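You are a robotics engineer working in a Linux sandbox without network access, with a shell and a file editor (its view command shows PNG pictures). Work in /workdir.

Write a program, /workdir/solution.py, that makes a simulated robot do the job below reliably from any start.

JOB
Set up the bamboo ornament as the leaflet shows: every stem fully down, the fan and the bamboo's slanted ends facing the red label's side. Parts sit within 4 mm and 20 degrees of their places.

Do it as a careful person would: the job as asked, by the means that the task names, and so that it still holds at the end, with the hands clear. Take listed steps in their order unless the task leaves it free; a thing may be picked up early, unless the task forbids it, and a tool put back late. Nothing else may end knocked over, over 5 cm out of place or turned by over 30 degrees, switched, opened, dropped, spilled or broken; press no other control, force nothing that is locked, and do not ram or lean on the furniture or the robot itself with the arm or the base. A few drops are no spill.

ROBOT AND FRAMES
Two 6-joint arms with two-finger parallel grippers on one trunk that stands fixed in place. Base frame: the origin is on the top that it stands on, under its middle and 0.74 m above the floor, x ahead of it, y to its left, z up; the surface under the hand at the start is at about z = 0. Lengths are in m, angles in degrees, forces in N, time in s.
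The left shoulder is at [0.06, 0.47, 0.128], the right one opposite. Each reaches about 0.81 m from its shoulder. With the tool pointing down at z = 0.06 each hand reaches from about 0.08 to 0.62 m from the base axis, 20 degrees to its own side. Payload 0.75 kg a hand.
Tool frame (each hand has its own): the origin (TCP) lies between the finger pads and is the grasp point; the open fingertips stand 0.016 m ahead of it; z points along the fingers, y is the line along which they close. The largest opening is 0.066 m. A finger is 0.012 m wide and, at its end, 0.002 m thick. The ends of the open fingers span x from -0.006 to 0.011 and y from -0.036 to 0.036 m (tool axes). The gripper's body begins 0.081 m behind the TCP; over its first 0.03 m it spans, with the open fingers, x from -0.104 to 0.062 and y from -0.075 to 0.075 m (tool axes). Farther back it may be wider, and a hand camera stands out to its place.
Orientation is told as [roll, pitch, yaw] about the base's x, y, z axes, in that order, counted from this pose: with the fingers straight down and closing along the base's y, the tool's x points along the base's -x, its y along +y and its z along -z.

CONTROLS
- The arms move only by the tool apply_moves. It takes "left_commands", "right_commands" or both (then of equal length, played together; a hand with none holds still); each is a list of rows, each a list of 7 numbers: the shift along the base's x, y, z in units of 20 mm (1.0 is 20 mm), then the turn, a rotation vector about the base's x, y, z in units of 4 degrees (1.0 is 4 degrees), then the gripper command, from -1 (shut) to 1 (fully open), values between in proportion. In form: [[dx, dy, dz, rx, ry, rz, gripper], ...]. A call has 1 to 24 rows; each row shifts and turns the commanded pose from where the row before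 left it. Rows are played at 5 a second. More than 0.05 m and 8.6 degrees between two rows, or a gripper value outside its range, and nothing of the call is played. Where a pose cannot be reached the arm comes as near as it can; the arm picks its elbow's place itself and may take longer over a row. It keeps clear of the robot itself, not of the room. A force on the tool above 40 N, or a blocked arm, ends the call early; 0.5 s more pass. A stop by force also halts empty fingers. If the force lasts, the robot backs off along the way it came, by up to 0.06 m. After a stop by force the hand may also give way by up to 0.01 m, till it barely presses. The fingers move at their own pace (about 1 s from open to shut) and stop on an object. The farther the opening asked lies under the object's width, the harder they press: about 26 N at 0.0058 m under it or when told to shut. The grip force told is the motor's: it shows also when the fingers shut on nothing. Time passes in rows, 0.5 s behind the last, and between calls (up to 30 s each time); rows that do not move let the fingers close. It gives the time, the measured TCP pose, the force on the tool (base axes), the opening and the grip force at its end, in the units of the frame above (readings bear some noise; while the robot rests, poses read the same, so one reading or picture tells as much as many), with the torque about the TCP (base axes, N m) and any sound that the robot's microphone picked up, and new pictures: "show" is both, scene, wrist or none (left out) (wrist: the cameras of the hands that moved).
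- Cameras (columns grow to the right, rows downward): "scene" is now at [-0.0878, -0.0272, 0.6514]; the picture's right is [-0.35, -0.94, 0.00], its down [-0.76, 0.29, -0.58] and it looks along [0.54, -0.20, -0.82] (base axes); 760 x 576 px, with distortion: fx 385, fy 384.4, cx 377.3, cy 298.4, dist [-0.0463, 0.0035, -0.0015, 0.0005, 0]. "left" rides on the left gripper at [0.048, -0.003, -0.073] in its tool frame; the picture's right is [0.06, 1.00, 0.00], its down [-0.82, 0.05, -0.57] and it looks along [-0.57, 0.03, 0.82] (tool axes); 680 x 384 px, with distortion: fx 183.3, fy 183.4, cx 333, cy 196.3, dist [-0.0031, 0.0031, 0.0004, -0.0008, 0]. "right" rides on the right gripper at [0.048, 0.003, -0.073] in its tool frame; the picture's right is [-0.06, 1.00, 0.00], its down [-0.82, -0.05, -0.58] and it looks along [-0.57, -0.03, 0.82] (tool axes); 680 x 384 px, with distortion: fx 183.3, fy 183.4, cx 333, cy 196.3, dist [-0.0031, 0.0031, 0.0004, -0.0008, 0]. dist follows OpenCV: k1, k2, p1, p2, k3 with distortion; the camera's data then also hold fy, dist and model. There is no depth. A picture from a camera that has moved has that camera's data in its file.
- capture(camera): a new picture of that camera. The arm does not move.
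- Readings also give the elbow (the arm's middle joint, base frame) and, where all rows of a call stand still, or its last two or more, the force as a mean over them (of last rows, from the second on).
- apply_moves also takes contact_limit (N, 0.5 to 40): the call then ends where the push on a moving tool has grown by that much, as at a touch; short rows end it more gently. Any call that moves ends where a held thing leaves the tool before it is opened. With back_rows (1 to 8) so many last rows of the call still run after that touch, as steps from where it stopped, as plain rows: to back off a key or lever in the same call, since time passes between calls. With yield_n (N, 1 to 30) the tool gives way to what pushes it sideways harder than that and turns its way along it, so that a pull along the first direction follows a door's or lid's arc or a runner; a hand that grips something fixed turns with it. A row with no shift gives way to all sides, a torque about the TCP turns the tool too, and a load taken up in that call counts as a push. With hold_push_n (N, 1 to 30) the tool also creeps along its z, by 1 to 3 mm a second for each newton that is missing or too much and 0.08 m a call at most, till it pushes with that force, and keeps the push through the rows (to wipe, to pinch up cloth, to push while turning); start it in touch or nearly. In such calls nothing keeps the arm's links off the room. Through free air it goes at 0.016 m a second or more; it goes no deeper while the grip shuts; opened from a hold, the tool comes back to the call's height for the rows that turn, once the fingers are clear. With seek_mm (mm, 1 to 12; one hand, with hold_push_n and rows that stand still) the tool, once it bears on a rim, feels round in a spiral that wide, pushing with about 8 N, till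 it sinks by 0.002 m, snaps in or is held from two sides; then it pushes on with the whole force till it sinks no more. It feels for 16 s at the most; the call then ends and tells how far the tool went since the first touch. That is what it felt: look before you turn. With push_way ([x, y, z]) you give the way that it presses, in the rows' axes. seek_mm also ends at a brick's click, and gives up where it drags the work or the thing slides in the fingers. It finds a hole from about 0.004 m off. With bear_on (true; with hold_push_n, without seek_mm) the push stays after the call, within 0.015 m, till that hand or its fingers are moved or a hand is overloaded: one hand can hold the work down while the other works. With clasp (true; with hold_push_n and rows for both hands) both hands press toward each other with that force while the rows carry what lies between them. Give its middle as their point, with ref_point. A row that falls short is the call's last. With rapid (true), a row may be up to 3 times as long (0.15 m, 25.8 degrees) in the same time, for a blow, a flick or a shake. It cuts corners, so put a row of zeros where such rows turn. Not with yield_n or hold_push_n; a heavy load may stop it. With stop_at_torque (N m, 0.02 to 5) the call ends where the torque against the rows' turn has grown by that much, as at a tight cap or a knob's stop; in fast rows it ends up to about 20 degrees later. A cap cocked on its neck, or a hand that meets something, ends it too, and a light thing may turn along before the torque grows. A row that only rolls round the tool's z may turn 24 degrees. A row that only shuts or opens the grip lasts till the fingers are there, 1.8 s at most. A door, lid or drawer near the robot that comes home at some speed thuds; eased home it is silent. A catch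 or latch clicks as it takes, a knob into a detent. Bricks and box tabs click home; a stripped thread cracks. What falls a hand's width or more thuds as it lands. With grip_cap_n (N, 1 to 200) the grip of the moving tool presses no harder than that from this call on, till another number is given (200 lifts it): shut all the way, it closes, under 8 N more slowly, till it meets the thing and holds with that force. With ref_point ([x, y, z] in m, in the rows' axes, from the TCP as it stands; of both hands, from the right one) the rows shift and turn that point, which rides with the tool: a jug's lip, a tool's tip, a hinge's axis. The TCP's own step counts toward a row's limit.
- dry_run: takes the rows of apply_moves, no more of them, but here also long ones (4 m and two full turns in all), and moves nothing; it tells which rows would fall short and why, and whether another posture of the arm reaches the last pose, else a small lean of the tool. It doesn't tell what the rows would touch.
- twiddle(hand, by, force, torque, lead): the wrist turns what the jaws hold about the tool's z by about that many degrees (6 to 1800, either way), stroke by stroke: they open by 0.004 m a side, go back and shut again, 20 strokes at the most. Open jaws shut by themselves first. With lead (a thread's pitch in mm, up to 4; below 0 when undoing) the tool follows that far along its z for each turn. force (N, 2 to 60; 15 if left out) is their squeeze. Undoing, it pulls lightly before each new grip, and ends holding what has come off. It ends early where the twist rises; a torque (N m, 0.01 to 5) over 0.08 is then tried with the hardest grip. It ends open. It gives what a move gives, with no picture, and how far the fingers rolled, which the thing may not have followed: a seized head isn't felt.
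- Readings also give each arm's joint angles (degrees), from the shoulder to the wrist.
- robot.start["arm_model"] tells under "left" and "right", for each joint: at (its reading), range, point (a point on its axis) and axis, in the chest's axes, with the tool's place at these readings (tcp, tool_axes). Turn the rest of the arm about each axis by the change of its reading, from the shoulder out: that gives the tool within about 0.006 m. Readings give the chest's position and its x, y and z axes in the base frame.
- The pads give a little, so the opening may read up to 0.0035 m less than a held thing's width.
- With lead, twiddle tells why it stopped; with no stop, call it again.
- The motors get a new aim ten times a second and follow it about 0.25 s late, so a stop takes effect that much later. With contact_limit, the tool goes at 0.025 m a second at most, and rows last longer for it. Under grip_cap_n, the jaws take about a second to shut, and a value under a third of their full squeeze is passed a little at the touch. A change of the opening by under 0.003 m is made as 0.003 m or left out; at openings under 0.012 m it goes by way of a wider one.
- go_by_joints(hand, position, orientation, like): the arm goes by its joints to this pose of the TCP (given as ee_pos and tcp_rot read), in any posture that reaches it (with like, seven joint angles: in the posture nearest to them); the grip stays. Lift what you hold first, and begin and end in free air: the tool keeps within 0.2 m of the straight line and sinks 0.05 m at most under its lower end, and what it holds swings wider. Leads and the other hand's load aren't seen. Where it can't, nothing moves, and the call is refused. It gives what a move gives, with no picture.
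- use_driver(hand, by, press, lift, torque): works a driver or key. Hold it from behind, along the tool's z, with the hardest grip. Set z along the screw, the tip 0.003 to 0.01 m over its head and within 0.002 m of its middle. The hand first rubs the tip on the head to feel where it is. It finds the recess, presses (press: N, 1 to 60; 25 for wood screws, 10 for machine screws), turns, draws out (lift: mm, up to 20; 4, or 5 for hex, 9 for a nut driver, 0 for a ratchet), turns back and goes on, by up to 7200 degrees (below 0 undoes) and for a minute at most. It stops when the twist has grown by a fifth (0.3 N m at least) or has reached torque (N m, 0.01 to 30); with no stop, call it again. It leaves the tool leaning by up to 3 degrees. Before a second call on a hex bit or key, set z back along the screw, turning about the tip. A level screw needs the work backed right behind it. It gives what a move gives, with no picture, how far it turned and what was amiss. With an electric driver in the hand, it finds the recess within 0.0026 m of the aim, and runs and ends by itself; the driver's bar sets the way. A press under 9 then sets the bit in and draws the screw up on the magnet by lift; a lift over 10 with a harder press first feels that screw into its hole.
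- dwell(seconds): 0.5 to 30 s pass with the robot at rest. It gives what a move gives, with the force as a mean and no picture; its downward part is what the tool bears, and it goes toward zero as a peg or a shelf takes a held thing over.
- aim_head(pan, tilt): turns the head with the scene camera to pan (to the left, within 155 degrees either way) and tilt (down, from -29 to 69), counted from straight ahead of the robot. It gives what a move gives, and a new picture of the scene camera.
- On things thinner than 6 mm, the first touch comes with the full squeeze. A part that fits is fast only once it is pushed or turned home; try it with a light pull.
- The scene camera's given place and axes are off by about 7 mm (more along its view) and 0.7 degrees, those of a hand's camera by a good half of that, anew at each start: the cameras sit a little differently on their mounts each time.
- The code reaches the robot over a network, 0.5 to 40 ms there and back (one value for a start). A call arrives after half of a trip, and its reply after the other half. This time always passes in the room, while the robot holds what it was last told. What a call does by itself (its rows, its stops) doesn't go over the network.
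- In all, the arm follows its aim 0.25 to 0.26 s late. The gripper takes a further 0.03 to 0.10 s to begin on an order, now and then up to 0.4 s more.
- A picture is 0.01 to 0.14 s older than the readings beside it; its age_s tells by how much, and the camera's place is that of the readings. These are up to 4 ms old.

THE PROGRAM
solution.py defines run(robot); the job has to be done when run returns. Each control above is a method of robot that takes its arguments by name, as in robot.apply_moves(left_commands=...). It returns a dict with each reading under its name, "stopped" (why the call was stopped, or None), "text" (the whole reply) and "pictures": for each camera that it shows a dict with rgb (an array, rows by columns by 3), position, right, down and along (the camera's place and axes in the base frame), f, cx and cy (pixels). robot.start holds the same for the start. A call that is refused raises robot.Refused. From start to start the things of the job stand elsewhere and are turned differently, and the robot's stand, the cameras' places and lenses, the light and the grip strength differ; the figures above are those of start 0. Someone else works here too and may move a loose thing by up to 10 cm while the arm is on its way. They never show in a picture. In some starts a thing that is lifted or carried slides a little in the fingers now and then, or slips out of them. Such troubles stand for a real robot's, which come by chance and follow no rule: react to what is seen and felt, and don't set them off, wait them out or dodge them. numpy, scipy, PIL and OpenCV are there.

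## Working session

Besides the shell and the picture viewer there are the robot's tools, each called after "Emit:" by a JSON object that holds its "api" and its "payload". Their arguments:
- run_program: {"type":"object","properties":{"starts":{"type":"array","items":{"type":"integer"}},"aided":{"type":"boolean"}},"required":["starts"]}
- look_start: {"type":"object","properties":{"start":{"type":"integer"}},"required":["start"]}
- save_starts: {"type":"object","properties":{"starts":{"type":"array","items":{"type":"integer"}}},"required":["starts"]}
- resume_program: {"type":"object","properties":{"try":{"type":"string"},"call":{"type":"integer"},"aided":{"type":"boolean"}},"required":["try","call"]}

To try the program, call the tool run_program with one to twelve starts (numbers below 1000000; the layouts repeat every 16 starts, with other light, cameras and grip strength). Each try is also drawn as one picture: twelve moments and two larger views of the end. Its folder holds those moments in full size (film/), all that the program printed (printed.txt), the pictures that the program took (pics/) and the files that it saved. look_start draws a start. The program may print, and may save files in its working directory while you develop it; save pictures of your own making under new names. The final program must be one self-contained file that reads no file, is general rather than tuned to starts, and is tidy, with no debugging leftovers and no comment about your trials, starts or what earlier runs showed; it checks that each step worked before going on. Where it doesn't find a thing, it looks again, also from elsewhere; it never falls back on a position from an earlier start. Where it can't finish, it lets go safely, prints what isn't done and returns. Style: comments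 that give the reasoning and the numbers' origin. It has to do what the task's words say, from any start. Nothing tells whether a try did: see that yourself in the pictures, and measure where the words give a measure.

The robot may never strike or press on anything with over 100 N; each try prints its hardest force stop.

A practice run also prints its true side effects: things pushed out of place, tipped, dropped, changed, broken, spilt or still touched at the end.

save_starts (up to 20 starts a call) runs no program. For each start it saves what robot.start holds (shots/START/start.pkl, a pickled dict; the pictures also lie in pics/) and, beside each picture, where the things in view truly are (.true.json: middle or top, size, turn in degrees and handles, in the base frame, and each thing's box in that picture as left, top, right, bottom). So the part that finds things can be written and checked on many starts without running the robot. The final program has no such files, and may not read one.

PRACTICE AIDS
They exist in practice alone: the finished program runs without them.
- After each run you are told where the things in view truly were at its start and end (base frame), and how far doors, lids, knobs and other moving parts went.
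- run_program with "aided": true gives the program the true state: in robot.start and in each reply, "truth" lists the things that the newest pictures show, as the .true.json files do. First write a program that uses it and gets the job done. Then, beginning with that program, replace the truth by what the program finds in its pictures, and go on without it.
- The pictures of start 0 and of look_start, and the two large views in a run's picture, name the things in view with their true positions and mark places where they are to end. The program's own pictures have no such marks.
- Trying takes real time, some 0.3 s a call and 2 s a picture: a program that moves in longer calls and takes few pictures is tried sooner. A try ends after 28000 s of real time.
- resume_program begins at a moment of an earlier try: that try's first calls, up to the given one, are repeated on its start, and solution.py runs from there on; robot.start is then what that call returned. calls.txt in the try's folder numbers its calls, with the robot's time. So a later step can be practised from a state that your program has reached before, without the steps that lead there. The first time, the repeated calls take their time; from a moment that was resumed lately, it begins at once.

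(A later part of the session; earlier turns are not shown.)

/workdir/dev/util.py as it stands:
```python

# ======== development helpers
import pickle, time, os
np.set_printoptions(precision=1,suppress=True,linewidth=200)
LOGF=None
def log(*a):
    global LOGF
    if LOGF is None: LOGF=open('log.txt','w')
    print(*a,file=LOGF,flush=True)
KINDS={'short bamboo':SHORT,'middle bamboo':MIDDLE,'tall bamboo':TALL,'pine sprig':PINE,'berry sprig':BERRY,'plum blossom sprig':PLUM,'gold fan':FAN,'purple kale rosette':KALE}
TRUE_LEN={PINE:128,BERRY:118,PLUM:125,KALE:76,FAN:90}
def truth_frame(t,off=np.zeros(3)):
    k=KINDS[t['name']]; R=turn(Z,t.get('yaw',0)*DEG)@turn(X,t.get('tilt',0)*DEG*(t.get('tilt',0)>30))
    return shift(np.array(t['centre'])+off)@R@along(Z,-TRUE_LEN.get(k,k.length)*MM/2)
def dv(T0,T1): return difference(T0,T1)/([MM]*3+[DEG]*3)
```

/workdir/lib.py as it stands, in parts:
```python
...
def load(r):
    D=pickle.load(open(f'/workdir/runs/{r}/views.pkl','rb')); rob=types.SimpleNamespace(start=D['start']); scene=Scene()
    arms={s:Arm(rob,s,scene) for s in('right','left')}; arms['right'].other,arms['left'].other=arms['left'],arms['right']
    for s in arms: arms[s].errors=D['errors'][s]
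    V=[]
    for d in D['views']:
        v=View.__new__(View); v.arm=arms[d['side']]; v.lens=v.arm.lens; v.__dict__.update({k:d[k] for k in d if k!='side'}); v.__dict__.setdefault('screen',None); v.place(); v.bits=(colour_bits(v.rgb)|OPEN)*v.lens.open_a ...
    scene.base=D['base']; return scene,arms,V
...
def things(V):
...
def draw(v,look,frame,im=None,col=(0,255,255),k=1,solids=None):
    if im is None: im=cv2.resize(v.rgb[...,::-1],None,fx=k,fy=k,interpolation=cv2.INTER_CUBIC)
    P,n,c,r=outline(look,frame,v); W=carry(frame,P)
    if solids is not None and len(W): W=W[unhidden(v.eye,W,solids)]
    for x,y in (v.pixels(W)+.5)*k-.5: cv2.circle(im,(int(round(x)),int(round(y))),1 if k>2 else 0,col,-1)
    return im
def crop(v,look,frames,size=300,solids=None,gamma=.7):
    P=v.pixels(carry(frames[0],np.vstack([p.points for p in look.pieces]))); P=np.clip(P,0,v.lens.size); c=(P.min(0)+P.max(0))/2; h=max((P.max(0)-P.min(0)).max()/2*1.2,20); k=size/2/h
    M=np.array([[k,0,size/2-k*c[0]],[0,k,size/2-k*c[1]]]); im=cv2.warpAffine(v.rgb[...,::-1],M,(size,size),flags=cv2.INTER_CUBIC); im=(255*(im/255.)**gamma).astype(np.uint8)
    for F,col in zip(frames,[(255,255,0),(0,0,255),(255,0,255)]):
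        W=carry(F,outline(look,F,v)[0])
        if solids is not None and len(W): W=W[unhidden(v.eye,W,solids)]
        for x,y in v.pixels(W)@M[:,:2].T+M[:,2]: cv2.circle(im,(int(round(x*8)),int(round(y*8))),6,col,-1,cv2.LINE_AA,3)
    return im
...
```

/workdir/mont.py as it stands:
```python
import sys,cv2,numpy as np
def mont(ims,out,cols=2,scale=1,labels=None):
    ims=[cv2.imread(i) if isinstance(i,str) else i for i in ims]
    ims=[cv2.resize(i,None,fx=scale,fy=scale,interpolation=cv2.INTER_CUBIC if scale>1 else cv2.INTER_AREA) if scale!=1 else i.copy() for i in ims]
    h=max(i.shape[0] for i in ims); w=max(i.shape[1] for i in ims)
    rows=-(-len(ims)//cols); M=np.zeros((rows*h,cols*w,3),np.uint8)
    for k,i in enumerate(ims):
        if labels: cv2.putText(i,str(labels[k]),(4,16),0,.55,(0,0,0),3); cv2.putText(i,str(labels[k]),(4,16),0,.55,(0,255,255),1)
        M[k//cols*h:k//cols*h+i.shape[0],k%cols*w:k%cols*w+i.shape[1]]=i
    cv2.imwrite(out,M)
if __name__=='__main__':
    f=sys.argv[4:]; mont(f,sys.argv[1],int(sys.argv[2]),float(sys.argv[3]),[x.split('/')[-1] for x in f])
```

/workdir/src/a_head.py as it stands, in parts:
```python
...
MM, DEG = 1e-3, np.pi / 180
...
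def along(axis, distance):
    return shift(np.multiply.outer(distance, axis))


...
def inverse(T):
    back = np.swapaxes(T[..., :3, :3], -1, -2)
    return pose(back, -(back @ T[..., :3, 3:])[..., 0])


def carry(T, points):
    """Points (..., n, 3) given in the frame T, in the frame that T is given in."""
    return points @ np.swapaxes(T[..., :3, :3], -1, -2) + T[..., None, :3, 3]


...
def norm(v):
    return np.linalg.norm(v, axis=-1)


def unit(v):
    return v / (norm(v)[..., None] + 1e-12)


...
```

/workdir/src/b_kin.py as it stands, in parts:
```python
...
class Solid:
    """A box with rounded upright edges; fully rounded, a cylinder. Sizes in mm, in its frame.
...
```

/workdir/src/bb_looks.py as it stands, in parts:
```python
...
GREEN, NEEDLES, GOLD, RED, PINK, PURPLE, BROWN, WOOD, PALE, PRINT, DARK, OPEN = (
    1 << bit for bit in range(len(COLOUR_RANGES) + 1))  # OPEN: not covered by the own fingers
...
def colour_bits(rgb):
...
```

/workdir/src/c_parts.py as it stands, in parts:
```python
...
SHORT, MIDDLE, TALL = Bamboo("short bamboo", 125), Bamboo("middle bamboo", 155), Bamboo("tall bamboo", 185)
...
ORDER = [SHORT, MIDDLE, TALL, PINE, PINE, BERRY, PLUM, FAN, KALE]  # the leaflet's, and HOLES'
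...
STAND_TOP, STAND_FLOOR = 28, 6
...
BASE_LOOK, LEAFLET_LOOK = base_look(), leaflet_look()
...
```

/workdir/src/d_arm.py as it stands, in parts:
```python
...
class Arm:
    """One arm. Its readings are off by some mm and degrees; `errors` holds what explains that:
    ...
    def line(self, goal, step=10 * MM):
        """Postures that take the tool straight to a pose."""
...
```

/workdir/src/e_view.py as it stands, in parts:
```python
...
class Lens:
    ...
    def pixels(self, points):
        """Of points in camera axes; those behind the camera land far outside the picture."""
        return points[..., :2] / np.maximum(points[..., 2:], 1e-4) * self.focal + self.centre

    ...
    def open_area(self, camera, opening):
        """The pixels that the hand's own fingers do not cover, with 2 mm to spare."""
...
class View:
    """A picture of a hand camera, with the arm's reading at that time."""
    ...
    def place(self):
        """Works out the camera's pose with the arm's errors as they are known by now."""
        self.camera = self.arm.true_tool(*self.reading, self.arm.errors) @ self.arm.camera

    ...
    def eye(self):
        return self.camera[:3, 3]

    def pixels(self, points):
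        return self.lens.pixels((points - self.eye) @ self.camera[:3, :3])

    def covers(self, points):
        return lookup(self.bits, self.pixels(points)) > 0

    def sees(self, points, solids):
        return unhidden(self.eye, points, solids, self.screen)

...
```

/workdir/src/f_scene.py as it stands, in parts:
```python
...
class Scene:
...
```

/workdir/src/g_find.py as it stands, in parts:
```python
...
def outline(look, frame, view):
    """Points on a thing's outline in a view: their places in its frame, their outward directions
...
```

```bash
cd /workdir && cat >> lib.py <<'EOF'

def load2(r):
    """a traced run of the full program"""
    if not r.startswith('/'): r=glob.glob(f'/workdir/runs/*{r}')[-1]
    D=pickle.load(open(f'{r}/views.pkl','rb')); rob=types.SimpleNamespace(start=D['start']); scene=Scene()
    arms={s:Arm(rob,s,scene) for s in('right','left')}; arms['right'].other,arms['left'].other=arms['left'],arms['right']
    for s in arms: arms[s].errors=D['errors'][s]
    class VS:
        def __init__(s): s.c={}
        def __len__(s): return len(D['views'])
        def __getitem__(s,n):
            if isinstance(n,slice): return [s[i] for i in range(*n.indices(len(s)))]
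            if n not in s.c:
                d=D['views'][n]
                v=View.__new__(View); v.arm=arms[d['side']]; v.lens=v.arm.lens; v.__dict__.update({k:d[k] for k in d if k not in('side','jpg')}); v.rgb=cv2.imdecode(d['jpg'],1); v.n=n; v.place(); v.bits=(colour_bits(v.rgb)|OPEN)*v.lens.open_area(v.arm.camera,v.opening); s.c[n]=v
            return s.c[n]
    return D,scene,arms,VS()
def set_state(sc,st):
    sc.base,sc.leaflet=st['base'],st['leaflet']; sc.unseen=[]
    sc.stands={h:Solid(f@along(Z,-STAND_TOP/2*MM),(-h[0],h[0]),(-h[1],h[1]),(0,STAND_TOP)) for h,f in st['stands'].items()}
    for p,(F,lost,holder) in zip(sc.parts,st['parts']): p.place=F; p.lost=lost or bool(holder)
def fit_views(D,V,n):
    f=D['fits'][n]; vs=[V[i] for i in f['views']]
    for v,c in zip(vs,f['cams']): v.camera=c
    return f,vs
def kind_of(name): return next(k for k in ORDER if k.name==name)
EOF
cat > t30.py <<'EOF'
from lib import *
D,sc,arms,V=load2(sys.argv[1]); ims=[];lab=[]
for n in map(int,sys.argv[2:]):
    f,vs=fit_views(D,V,n); k=kind_of(f['name']); set_state(sc,vs[0].state)
    for v in vs[:2]:
        ims.append(crop(v,k.look,[f['frame']],480,sc.things() if f['tag']=='insert' else None)); lab.append(f'fit{n} v{v.n} {f["support"]:.2f}')
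mont(ims,'v/a.png',4,1,lab)
EOF
python t30.py 012_start0 52 53 56 58
```

```text
(no output)
```

View /workdir/v/a.png

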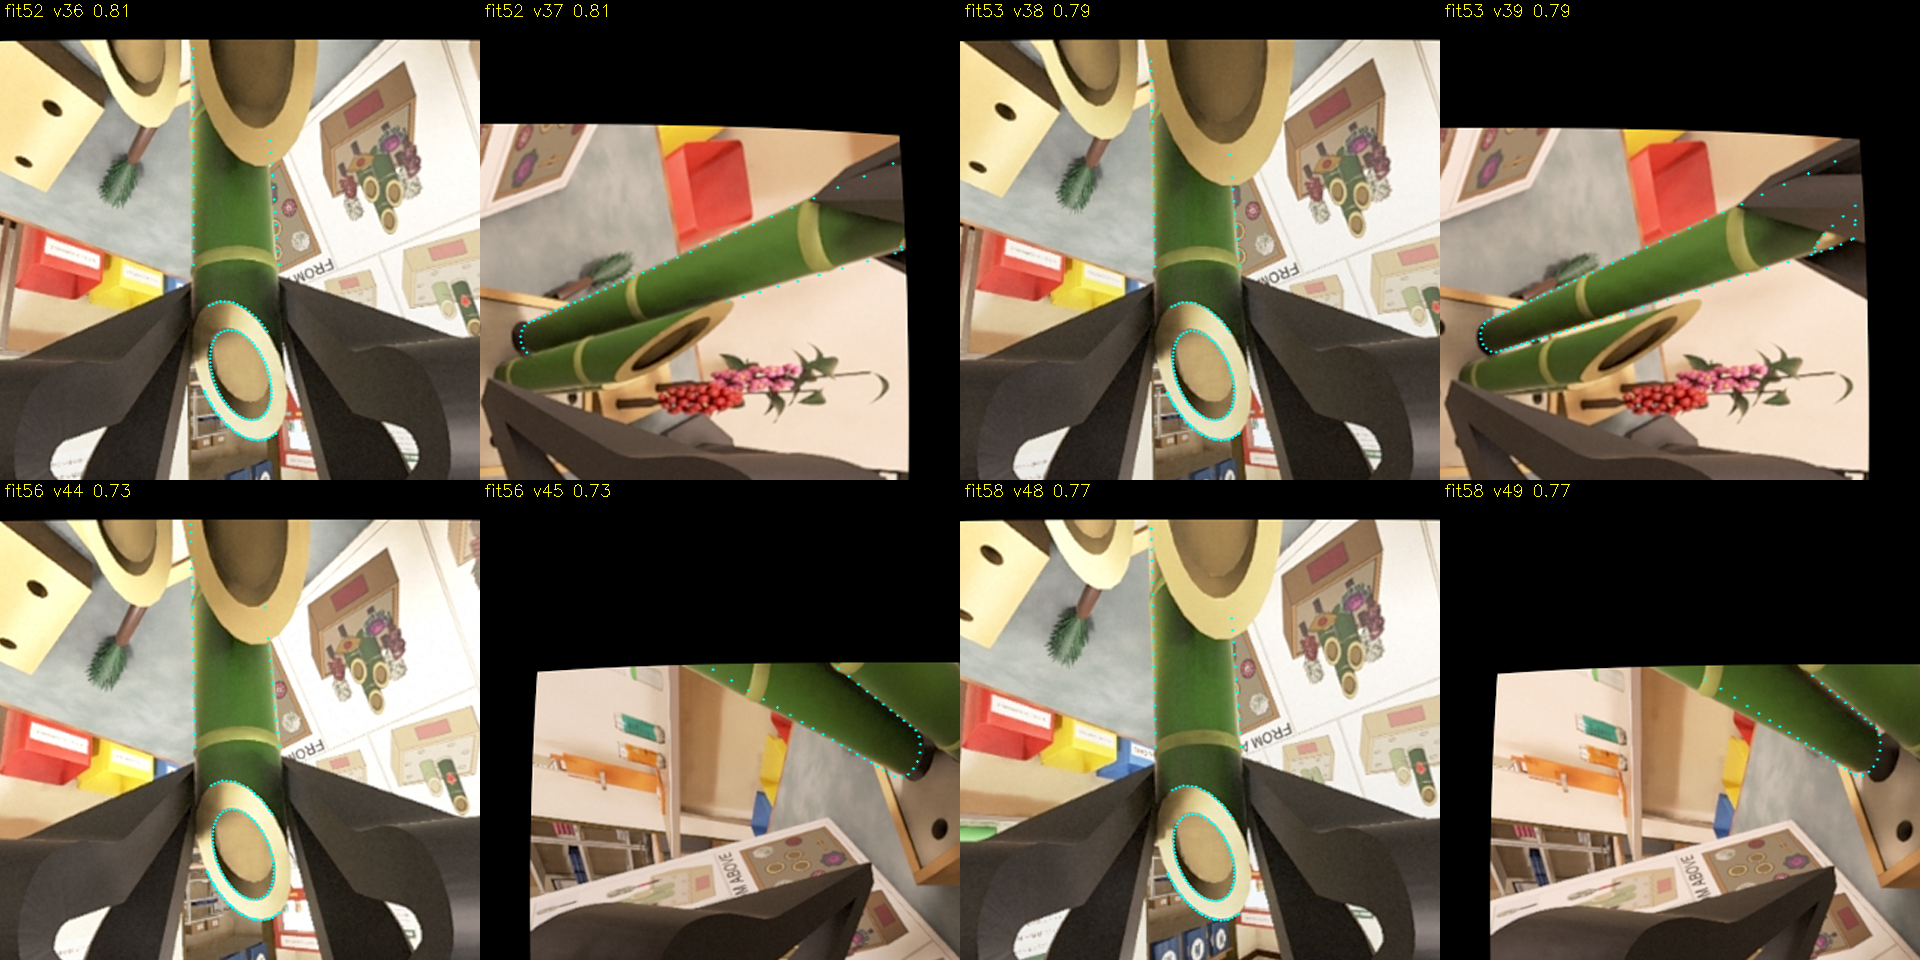

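```bash
cd /workdir && grep -n "fill ====" runs/012_start15/log.txt | head; sed -n 24,125p runs/012_start15/log.txt | cut -c1-330
```

```text
25:[140 c29 cpu44] fill ================ 0 short bamboo
64:[242 c88 cpu54] fill ================ 1 middle bamboo
255:[765 c385 cpu158] fill ================ 2 tall bamboo
275:[834 c422 cpu163] fill ================ 3 pine sprig
296:[890 c454 cpu172] fill ================ 4 pine sprig
351:[1021 c555 cpu188] fill ================ 5 berry sprig
371:[1076 c585 cpu193] fill ================ 6 plum blossom sprig
410:[1162 c642 cpu207] fill ================ 7 gold fan
430:[1212 c672 cpu212] fill ================ 8 kale rosette
480:[1336 c720 cpu234] fill ================ 0 short bamboo
     survey -> ([0.27, 0.34, 0.45, 0.32, 0.23, 0.31, 0.29, 0.41, 0.34, 0.31, 0.35, 0.27, 0.38, 0.24, 0.28], array([ 303.9, -171.1]), np.float64(-87.91291911800295), [array([ 0.5, -0. , -0.3, -1.7, -0.1, -1.3]), array([ 0.5, -0. , -0.1, -2.2, -1. ,  0.8])])
[140 c29 cpu44] fill ================ 0 short bamboo
     first_grasp -> cost 2.7
[140 c29 cpu44] pick ('right', 'short bamboo', 'h86 t0 d-7 az80', 'TRUE-me [-1.7 -0.8 -0.2] tilt 0/1 yaw -142.0/-142')
      fit#50 short bamboo [18] 0.64/192 [ 0.7 -0.8  0.5  0.6 -0.2  0. ]
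       settle [-5.2  1.   9.8  1.2 -1.  -0.4] 1 [ 1.1  0.1  3.2  0.2 -0.4 -0.4]
       settle [ 0.1 -0.8  1.7 -0.   0.5  0.2] 0 [ 0.1 -0.8  1.7 -0.   0.5  0.2]
       shut 26.4 23.7
     pick -> width 26.4 force [-0.2 -2.3 -4.5]
     seating -> cost 0.1
[169 c37 cpu45] insert ('right', 'turned 0')
      fit#51 short bamboo [19, 20] 0.71/220 [ 0.1  1.1 -0.4  0.2 -0.3 -5.2]
     sight -> foot [-6.2  2.1 33.7] axis [ 2.2 -0.9] TRUE-me [ 0.2 -0.3 -2.1] tilt 3/2 yaw -88.0/-93
       settle [  3.    0.4 -11.5  -0.7   2.3   5.5] 2 [-0.6 -0.7 -0.7 -0.1 -0.  -0. ]
      fit#52 short bamboo [21, 22] 0.70/253 [ 0.4 -0.3 -0.3 -0.   0.3  3.1]
     sight -> foot [-2.1 -0.3  8. ] axis [0.5 0.2] TRUE-me [ 0.9 -0.2 -1.5] tilt 1/1 yaw -82.0/-84
     lower (-1.1 0.9 3.4|3.1) (-0.9 0.7 2.5|1.8) (-1.5 -1.3 -1.6|4.4) (-1.6 -1.1 -5.8|3.5) (-2.0 -1.3 -10.4|3.1) (-2.4 -1.4 -15.5|4.1) (-2.4 -1.5 -21.3|4.1)
      fit#53 short bamboo [23, 24] 0.72/199 [-0.6  0.1  0.8  0.3 -1.1  0.3]
     sight -> foot [ -1.1  -0.7 -21. ] axis [-0.   0.3] TRUE-me [ 0.5 -0.9 -2.5] tilt 0/0 yaw -81.0/-84
      fit#54 short bamboo [25, 26] 0.66/297 [-0.  -0.4  1.1  0.2 -0.6  7.4]
     check -> short bamboo True z 1.1 yaw 11.8 TRUE-me [ 0.1  0.2 -0.6] tilt 0/1 yaw -75.0/-76
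     first_grasp -> cost 0.2
[199 c59 cpu50] pick ('right', 'short bamboo', 'h86 t0 d0 az60', 'TRUE-me [ 0.1  0.2 -0.6] tilt 0/1 yaw -75.0/-76')
      fit#55 short bamboo [27] 0.77/182 [-0.2 -1.3  0.8 -0.5 -0.3 -1.4]
       settle [-1.5  0.6  0.6 -0.2 -0.4 -1.6] 1 [-0.2 -0.7 -2.1  0.2 -0.2 -0. ]
       settle [ 0.8  0.6 -0.3 -0.   0.  -0.2] 0 [ 0.8  0.6 -0.3 -0.   0.  -0.2]
       shut 26.7 23.5
     pick -> width 26.7 force [ 0.1  0.5 -5.3]
     seating -> cost 0.1
[215 c67 cpu51] insert ('right', 'turned 0')
      fit#56 short bamboo [28, 29] 0.66/224 [-0.2  0.9 -0.4 -0.3 -1.5 -0.3]
     sight -> foot [ 3.4 -0.2 25.2] axis [-1.5  0.8] TRUE-me [ 0.5 -0.9 -1.7] tilt 1/2 yaw -86.0/-88
       settle [-0.5  1.5 -3.1  0.  -1.7  0.1] 1 [ 0.4  0.8 -2.6 -0.2 -0.3  0.3]
      fit#57 short bamboo [30, 31] 0.65/248 [ 0.  -0.1  0.1  0.5  0.7  0.3]
     sight -> foot [-1.   1.1 12.3] axis [ 0.3 -0.9] TRUE-me [ 0.1 -1.3 -1.8] tilt 2/1 yaw -86.0/-88
     lower (-0.9 -1.2 7.7|3.3) (-1.1 -1.8 2.6|3.4) (-1.8 -1.2 -0.0|-0.6) (-0.9 -0.5 -2.7|4.3) (-0.8 -0.3 -8.2|4.3) (-1.6 -0.1 -13.7|2.3) (-1.8 -0.2 -19.2|4.3)
      fit#58 short bamboo [32, 33] 0.74/239 [-0.1 -0.1  0.2 -0.2 -2.2  3.1]
     sight -> foot [  0.6  -1.7 -19.5] axis [-0.9  0.6] TRUE-me [-0.2 -0.1 -2. ] tilt 1/1 yaw -85.0/-85
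      fit#59 short bamboo [34, 35] 0.87/280 [ 0.1 -0.2  1.3  0.2 -0.5  0.9]
     check -> short bamboo True z 1.3 yaw 4.1 TRUE-me [-0.1 -0.6 -0.8] tilt 0/1 yaw -82.0/-84
[242 c88 cpu54] fill ================ 1 middle bamboo
     first_grasp -> cost 0.4
[242 c88 cpu55] pick ('right', 'middle bamboo', 'h116 t0 d0 az10', 'TRUE-me [-0.6  0.2  0.1] tilt 0/0 yaw -22.0/-24')
      fit#60 middle bamboo [36] 0.50/169 [-0.8 -0.3  0.   0.1 -0.1  0.4]
[253 c92 cpu56] recover ('TROUBLE', Trouble('the middle bamboo is not where it was'), [0.0567, 0.066])
[253 c92 cpu56] search 
      fit#61 short bamboo [37, 38, 39, 40, 41] 0.86/104 [ 1.1  0.3 -1.3 -0.2 -0.3 -1.9]
      fit#62 tall bamboo [37, 38, 39, 40, 41] 0.90/173 [ 0.1 -0.5 -0.9 -0.5  0.   1.2]
      fit#63 pine sprig [37, 38, 39, 40, 41] 0.89/208 [-0.9 -0.6 -0.3 -0.5  0.1  0. ]
      fit#64 pine sprig [37, 38, 39, 40, 41] 0.87/160 [-0.5  0.5  0.9 -0.1 -0.4  0. ]
      fit#65 berry sprig [37, 38, 39, 40, 41] 0.98/142 [-0.2  0.7 -0.2  0.3 -0.1  0. ]
      fit#66 plum blossom sprig [37, 38, 39, 40, 41] 0.85/110 [ 0.5 -0.8  0.4 -0.5 -0.   0. ]
      fit#67 gold fan [37, 38, 39, 40, 41] 0.93/95 [-0.4 -0.2 -0.3  0.5 -0.5 -4.4]
      fit#68 kale rosette [37, 38, 39, 40, 41] 0.97/120 [ 0.   0.8  0.3 -0.4 -0.1  0. ]
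[298 c102 cpu63] take_stock 5
    find middle bamboo 5 0.90/191 [187.7 -19.8   5.1] [-0.  0.  1.]
     take_stock -> 
       short bamboo [ 310.2 -189.6   32.7] [-0. -0.  1.] -74 
       middle bamboo [187.7 -19.9   5.1] [-0.  0.  1.] -20 
       tall bamboo [192.3  90.3   5.4] [0. 0. 1.] -54 
       pine sprig [ 176.9 -397.9   14.6] [-0.3  1.  -0. ] -163 
       pine sprig [182.1 -97.6  15. ] [-0.1 -1.  -0. ] 173 
       berry sprig [ 264.9 -363.8    5.3] [-0.  0.  1.] -147 
       plum blossom sprig [ 268.3 -436.2    6.4] [-0. -0.  1.] -0 
       gold fan [113.9  -0.6   6.3] [-0. -0.  1.] 127 
       kale rosette [  89.5 -143.9    0.3] [-0.  0.  1.] -63 
       stands [((83, 64), array([155.6,  37.6])), ((64, 64), array([ 303.7, -397.4]))] leaflet (array([ 445.7, -242.7]), -88)
     first_grasp -> cost 0.3
[298 c102 cpu71] pick ('right', 'middle bamboo', 'h116 t0 d0 az10', 'TRUE-me [-0.7  0.9  1.4] tilt 0/0 yaw -22.0/-20')
      fit#89 middle bamboo [42] 0.59/180 [-0.8  0.1  1.2 -0.3 -0.1 -3.6]
       settle [-3.  -0.   7.8  1.2  0.3 -4.2] 1 [-3.7 -0.4  8.4  1.3 -0.  -0.3]
       settle [-0.3 -0.7  1.3 -0.2 -0.1  0.2] 0 [-0.3 -0.7  1.3 -0.2 -0.1  0.2]
       shut 26.4 24.0
     pick -> width 26.4 force [ 1.2 -1.  -5.3]
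     seating -> cost 0.2
[323 c110 cpu72] insert ('right', 'turned 0')
      fit#90 middle bamboo [43, 44] 0.72/232 [ 0.2  0.4 -0.4  0.  -0.7  0.2]
     sight -> foot [ 3.   9.6 29.4] axis [-2.   1.4] TRUE-me [ 0.3 -0.7 -0.9] tilt 2/2 yaw -86.0/-87
       settle [12.5  1.7 -7.2 -1.6 -1.8 -0.5] 1 [-0.2 -0.8 -1.4 -0.1  0.1  0.9]
      fit#91 middle bamboo [45, 46] 0.73/238 [-0.1 -0.   0.5  0.5  2.1 -1.5]
     sight -> foot [-0.6  2.  13.8] axis [-0.1 -2.1] TRUE-me [ 0.4 -1.3 -1.2] tilt 1/2 yaw -86.0/-89
     lower (0.2 -0.7 8.5|2.2) (-0.3 -1.8 3.8|2.6) (-0.9 -2.4 3.6|-1.8) (-1.0 -1.7 2.6|-3.4) (0.6 0.5 2.9|-4.0) (1.9 2.2 2.7|2.0) (0.2 1.2 1.7|1.6) (-1.1 -0.0 1.3|1.8) (0.1 2.2 1.1|9.2) (0.2 1.9 1.1|3.4) (0.0 1.2 1.3|6.3) (-0.2 -0.2 1.4|6.4) (-0.1 -0.8 1.7|12.7) (0.7 1.1 1.0|15.6) (0.5 -0.4 1.2|7.9) (0.8 -0.3 1.0|14.1) (0.9 2.1 1
      fit#92 middle bamboo [47, 48] 0.69/234 [-1.2  0.8  2.2 -0.1  0.2 -3.5]
     sight -> foot [0.2 0.5 3.5] axis [-3.3 -6.9] TRUE-me [-1.  -3.3 -2.3] tilt 6/8 yaw -90.0/-92
       settle [-13.  -14.1   6.6  -3.2   4.7   4.3] 2 [ 0.4  0.6  1.5  0.1 -0.3 -0.2]
      fit#93 middle bamboo [49, 50] 0.68/236 [ 1.1 -0.2 -0.   0.5  1.  -0.7]
     sight -> foot [-0.7  1.9 12.8] axis [-0.1 -1.2] TRUE-me [-0.6 -2.6 -1.3] tilt 0/1 yaw -86.0/-88
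     lower (-1.1 1.4 9.9|2.1) (-0.1 0.3 6.8|1.9) (-0.4 0.6 3.3|3.1) (0.1 0.7 1.6|6.7) (0.2 1.0 1.5|8.1) (0.2 0.9 1.7|8.1) (0.0 0.8 2.0|8.7) (0.1 0.7 2.0|9.7) (0.7 0.9 2.0|11.0) (0.7 1.0 2.4|9.6) (0.8 -2.0 2.6|5.4) (0.8 -2.1 2.5|5.1) (0.9 -2.3 2.6|1.8) (0.8 -2.3 2.5|1.7) (0.3 0.2 2.2|1.7) (0.1 2.2 1.7|8.2) (0.1 2.5 1.9|8.2) (-0.1
      fit#94 middle bamboo [51, 52] 0.67/227 [-0.6  0.7  0.9 -0.8 -0.7 -2.2]
     sight -> foot [-0.3  0.3  2.4] axis [-3.6 -5.7] TRUE-me [-1.2 -2.7 -1.4] tilt 4/7 yaw -86.0/-89
       settle [-11.7 -14.7   4.5  -3.3   2.9   0.9] 3 [ 0.2  0.7  0.1 -0.1 -0.  -0.2]
      fit#95 middle bamboo [53, 54] 0.67/215 [-0.5 -0.3  1.3  0.5  1.2  2.8]
     sight -> foot [-0.9  3.3 14.5] axis [-0.1 -1.4] TRUE-me [-0.3 -2.5 -2. ] tilt 1/1 yaw -85.0/-85
     lower (-0.6 1.4 12.6|2.3) (0.8 -0.8 9.9|2.0) (0.7 -1.1 4.1|1.8) (0.3 -1.5 2.3|7.4) (0.1 -0.6 2.3|1.4) (-0.1 2.1 2.0|11.7) (-0.9 1.3 2.1|5.0) (-2.1 -0.3 2.3|4.0) (-2.0 -1.8 2.2|0.6) (-2.2 -2.1 2.0|0.4) (-2.1 -1.8 2.0|2.0) (-1.1 -0.7 1.9|1.5) (-0.6 -0.2 1.9|1.8) (-0.7 1.7 1.4|8.9) (-0.6 2.0 1.4|6.5) (-0.2 1.8 1.7|7.2) (0.2 1.
      fit#96 middle bamboo [55, 56] 0.70/220 [-0.5 -0.2 -1.  -0.1  1.4 -3.2]
     sight -> foot [-0.6  1.8  0.7] axis [ 0.1 -3.1] TRUE-me [ 0.1 -4.7 -1.1] tilt 0/3 yaw -85.0/-88
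       settle [-3.  -6.   2.3  0.2  2.2 -0.5] 1 [ 2.2 -1.6 -2.  -0.3  0.1 -0.4]
      fit#97 middle bamboo [57, 58] 0.63/219 [ 0.1 -0.1  1.   0.3  0.2  0.8]
     sight -> foot [-1.5  3.2 14.4] axis [-0.2 -0.5] TRUE-me [ 0.5 -4.7 -1.9] tilt 2/1 yaw -85.0/-87
     lower (-0.4 2.3 13.2|2.3) (-0.4 0.8 6.5|2.0) (-0.8 -1.6 1.6|2.5) (-0.8 -1.7 1.5|0.1) (-0.7 -1.6 1.2|-0.6) (-0.6 -1.7 1.2|0.2) (-0.3 -1.4 1.1|1.3) (0.8 0.4 1.0|-0.2) (1.9 2.8 0.7|8.7)
      fit#98 middle bamboo [59, 60] 0.67/218 [ 0.1 -0.3 -0.3 -1.4 -0.5 -0.3]
     sight -> foot [-0.5  1.4  0.4] axis [1.  0.7] TRUE-me [ 0.8 -3.5 -0.9] tilt 3/1 yaw -85.0/-87
```

```bash
cd /workdir && cat > t31.py <<'EOF'
from lib import *
D,sc,arms,V=load2(sys.argv[1]); ims=[];lab=[]
for n in map(int,sys.argv[2:]):
    f,vs=fit_views(D,V,n); k=kind_of(f['name']); set_state(sc,vs[0].state)
    for v in vs[:2]:
        im=cv2.resize((255*(v.rgb[...,::-1]/255.)**.7).astype(np.uint8),None,fx=1.4,fy=1.4,interpolation=cv2.INTER_CUBIC)
        draw(v,k.look,f['frame'],im,(255,255,0),1.4); draw(v,BASE_LOOK,sc.base,im,(0,0,255),1.4)
        ims.append(im); lab.append(f'fit{n} v{v.n} {f["support"]:.2f}')
mont(ims,'v/a.png',2,1,lab)
EOF
python t31.py 012_start15 91 97
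```

```text
(no output)
```

View /workdir/v/a.png

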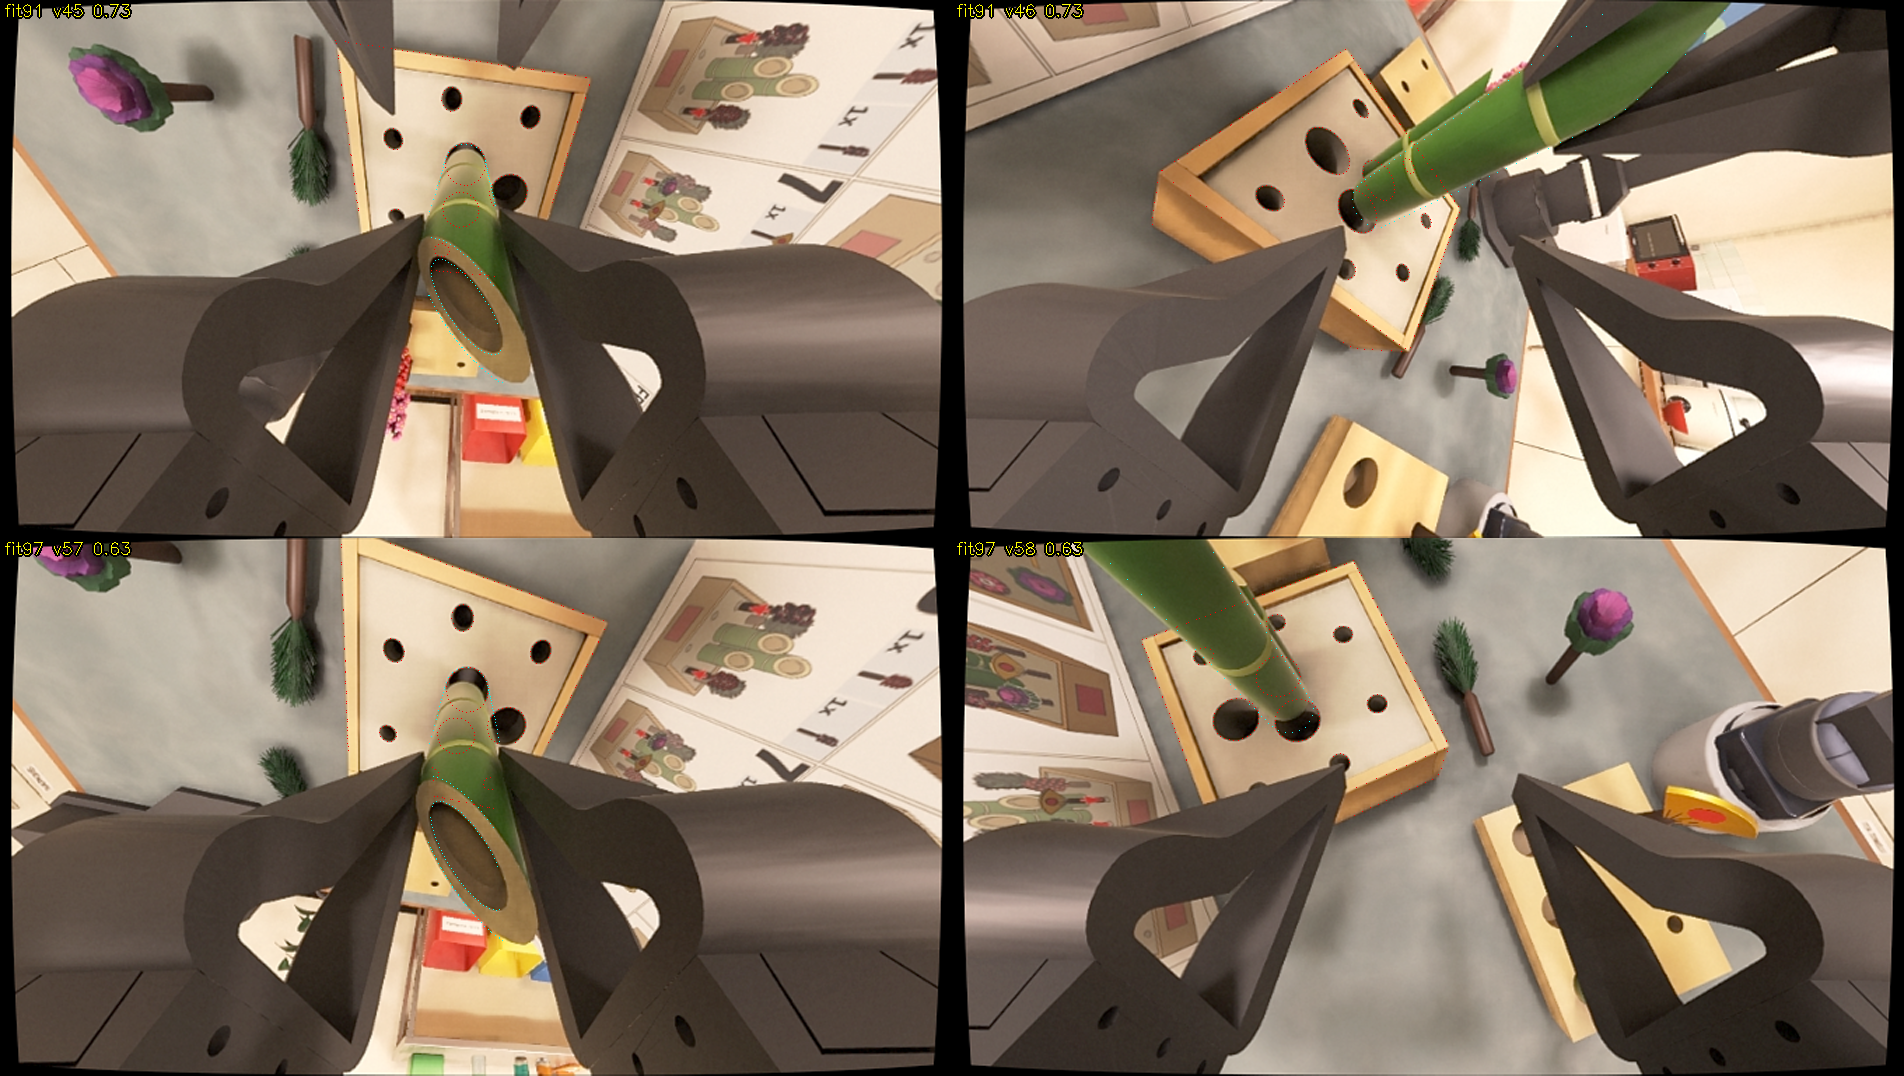

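```bash
cd /workdir && cat > t32.py <<'EOF'
from lib import *
def zoom(v,look,frames,at,half=40,size=480,marks=True):
    c=v.pixels(at[None])[0]; h=half*MM*v.lens.focal[0]/norm(at-v.eye); k=size/2/h
    M=np.array([[k,0,size/2-k*c[0]],[0,k,size/2-k*c[1]]]); im=cv2.warpAffine(v.rgb[...,::-1],M,(size,size),flags=cv2.INTER_CUBIC); im=(255*(im/255.)**.7).astype(np.uint8)
    for (L,F),col in zip(frames,[(255,255,0),(0,0,255),(255,0,255)]):
        W=carry(F,outline(L,F,v)[0])
        for x,y in v.pixels(W)@M[:,:2].T+M[:,2]: cv2.circle(im,(int(round(x*8)),int(round(y*8))),10,col,-1,cv2.LINE_AA,3)
    return im
if __name__=='__main__':
  D,sc,arms,V=load2(sys.argv[1]); ims=[];lab=[]
  for n in map(int,sys.argv[2:]):
    f,vs=fit_views(D,V,n); k=kind_of(f['name']); set_state(sc,vs[0].state)
    for v in vs[:2]:
        ims.append(zoom(v,k.look,[(k.look,f['frame']),(BASE_LOOK,sc.base)],carry(f['frame'],np.array([[0,0,.02]]))[0])); lab.append(f'fit{n} v{v.n} {f["support"]:.2f}')
  mont(ims,'v/a.png',4,1,lab)
EOF
python t32.py 012_start15 91 93 97 98
```

```text
(no output)
```

View /workdir/v/a.png

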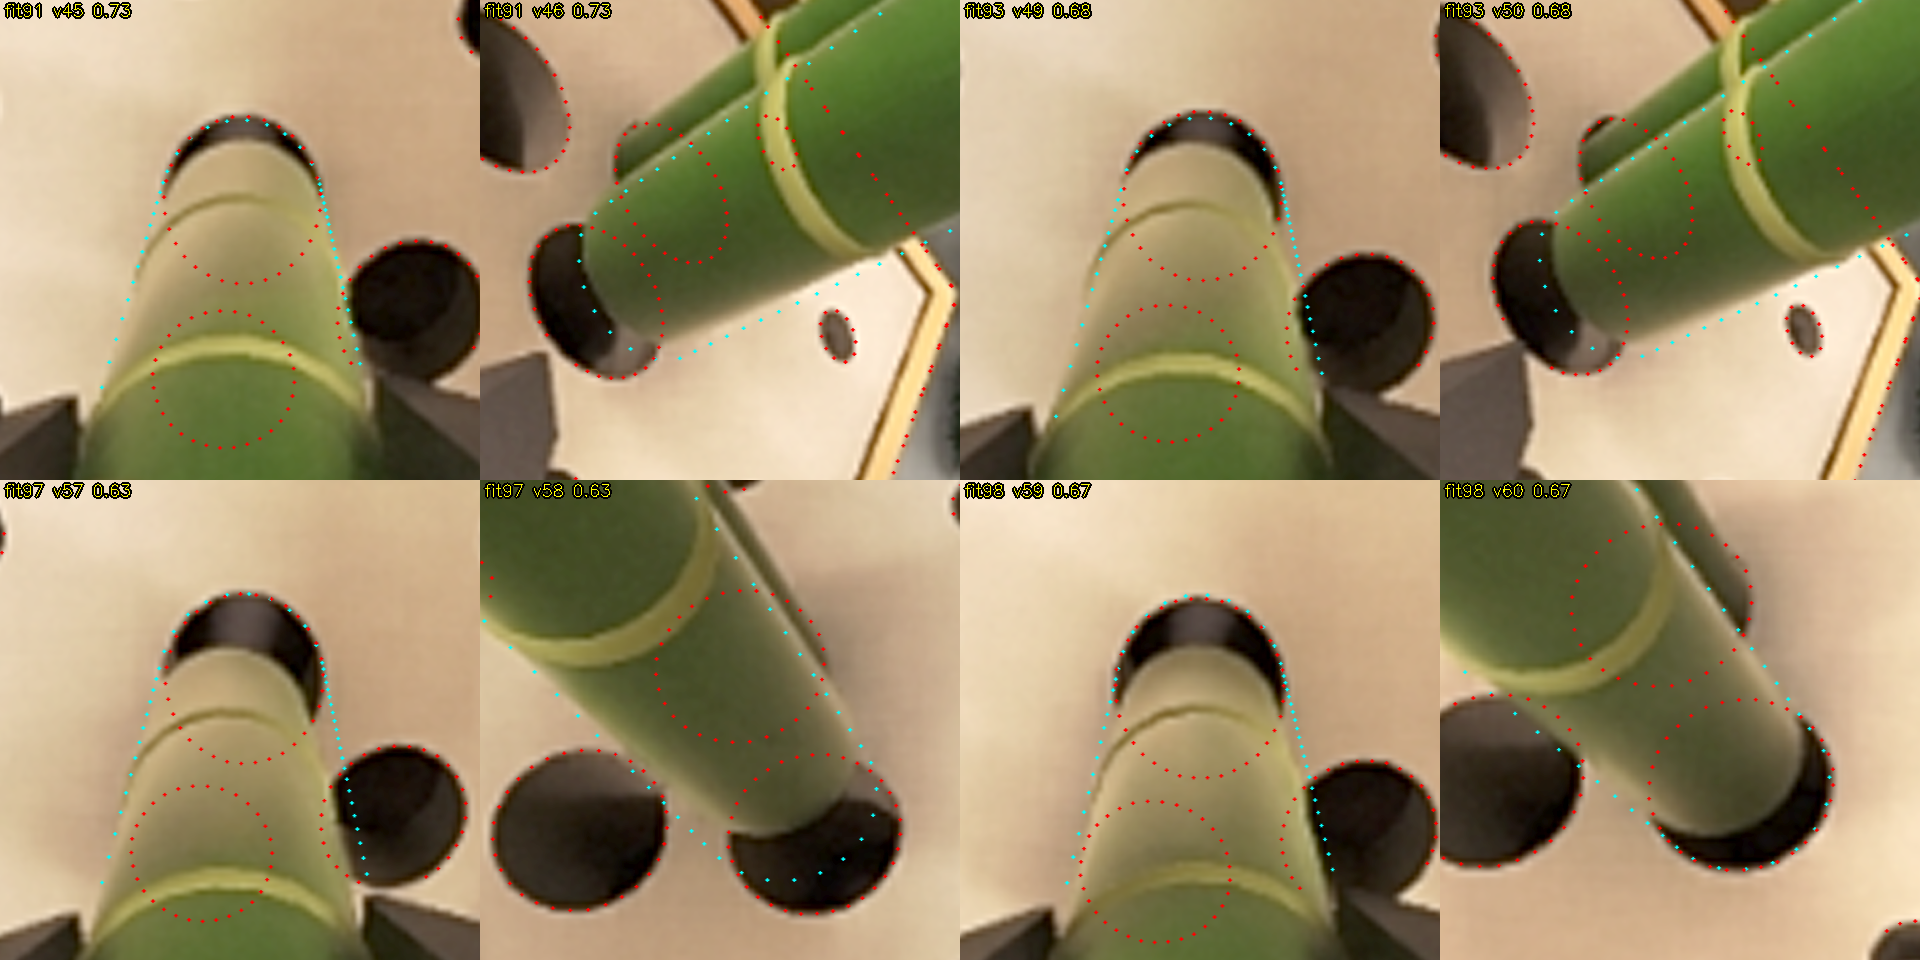

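```bash
cd /workdir && cat > t33.py <<'EOF'
from lib import *
ims=[];lab=[]
for r in ['012_start0','012_start15']:
  D,sc,arms,V=load2(r)
  for k in (SHORT,MIDDLE,TALL):
    i=ORDER.index(k); c=[]
    for n,d in enumerate(D['views'][:160]):
        st=d['state']; 
        if n<15 or st['parts'][i][1] or st['parts'][i][2]: continue
        F=st['parts'][i][0]; v=V[n]; P=carry(F,along(Z,np.linspace(35,k.length-20,8)*MM)[:,:3,3]); set_state(sc,st)
        if F[2,2]<.99 or not (v.covers(P)&v.sees(P,sc.things(sc.parts[i]))).all(): continue
        to=v.eye-P.mean(0); el=np.arcsin(unit(to)[2])/DEG
        c.append((norm(to)+abs(el)*.004,n,F,el))
    for _,n,F,el in sorted(c,key=lambda x:x[0])[:4]:
        v=V[n]; e=carry(inverse(F),v.eye[None])[0]; a0=np.arctan2(e[1],e[0]); z=np.arange(190,-2,-.25); a=a0+np.linspace(-85,85,100)*DEG
        P=np.stack([13.8*np.cos(a)+0*z[:,None],13.8*np.sin(a)+0*z[:,None],z[:,None]+0*a],-1)*MM
        uv=v.pixels(carry(F,P.reshape(-1,3))).reshape(len(z),-1,2).astype(np.float32)
        im=cv2.remap(v.rgb[...,::-1].copy(),uv,None,cv2.INTER_CUBIC); im=(255*(im/255.)**.7).astype(np.uint8)
        for t in range(0,190,10): y=int((190-t)*4); cv2.line(im,(0,y),(6,y),(0,0,255)); cv2.putText(im,str(t),(7,y+3),0,.3,(0,0,255))
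        ims.append(im); lab.append(f'{n} {el:.0f}')
mont(ims,'v/a.png',20,1,lab)
EOF
python t33.py
```

```text
(no output)
```

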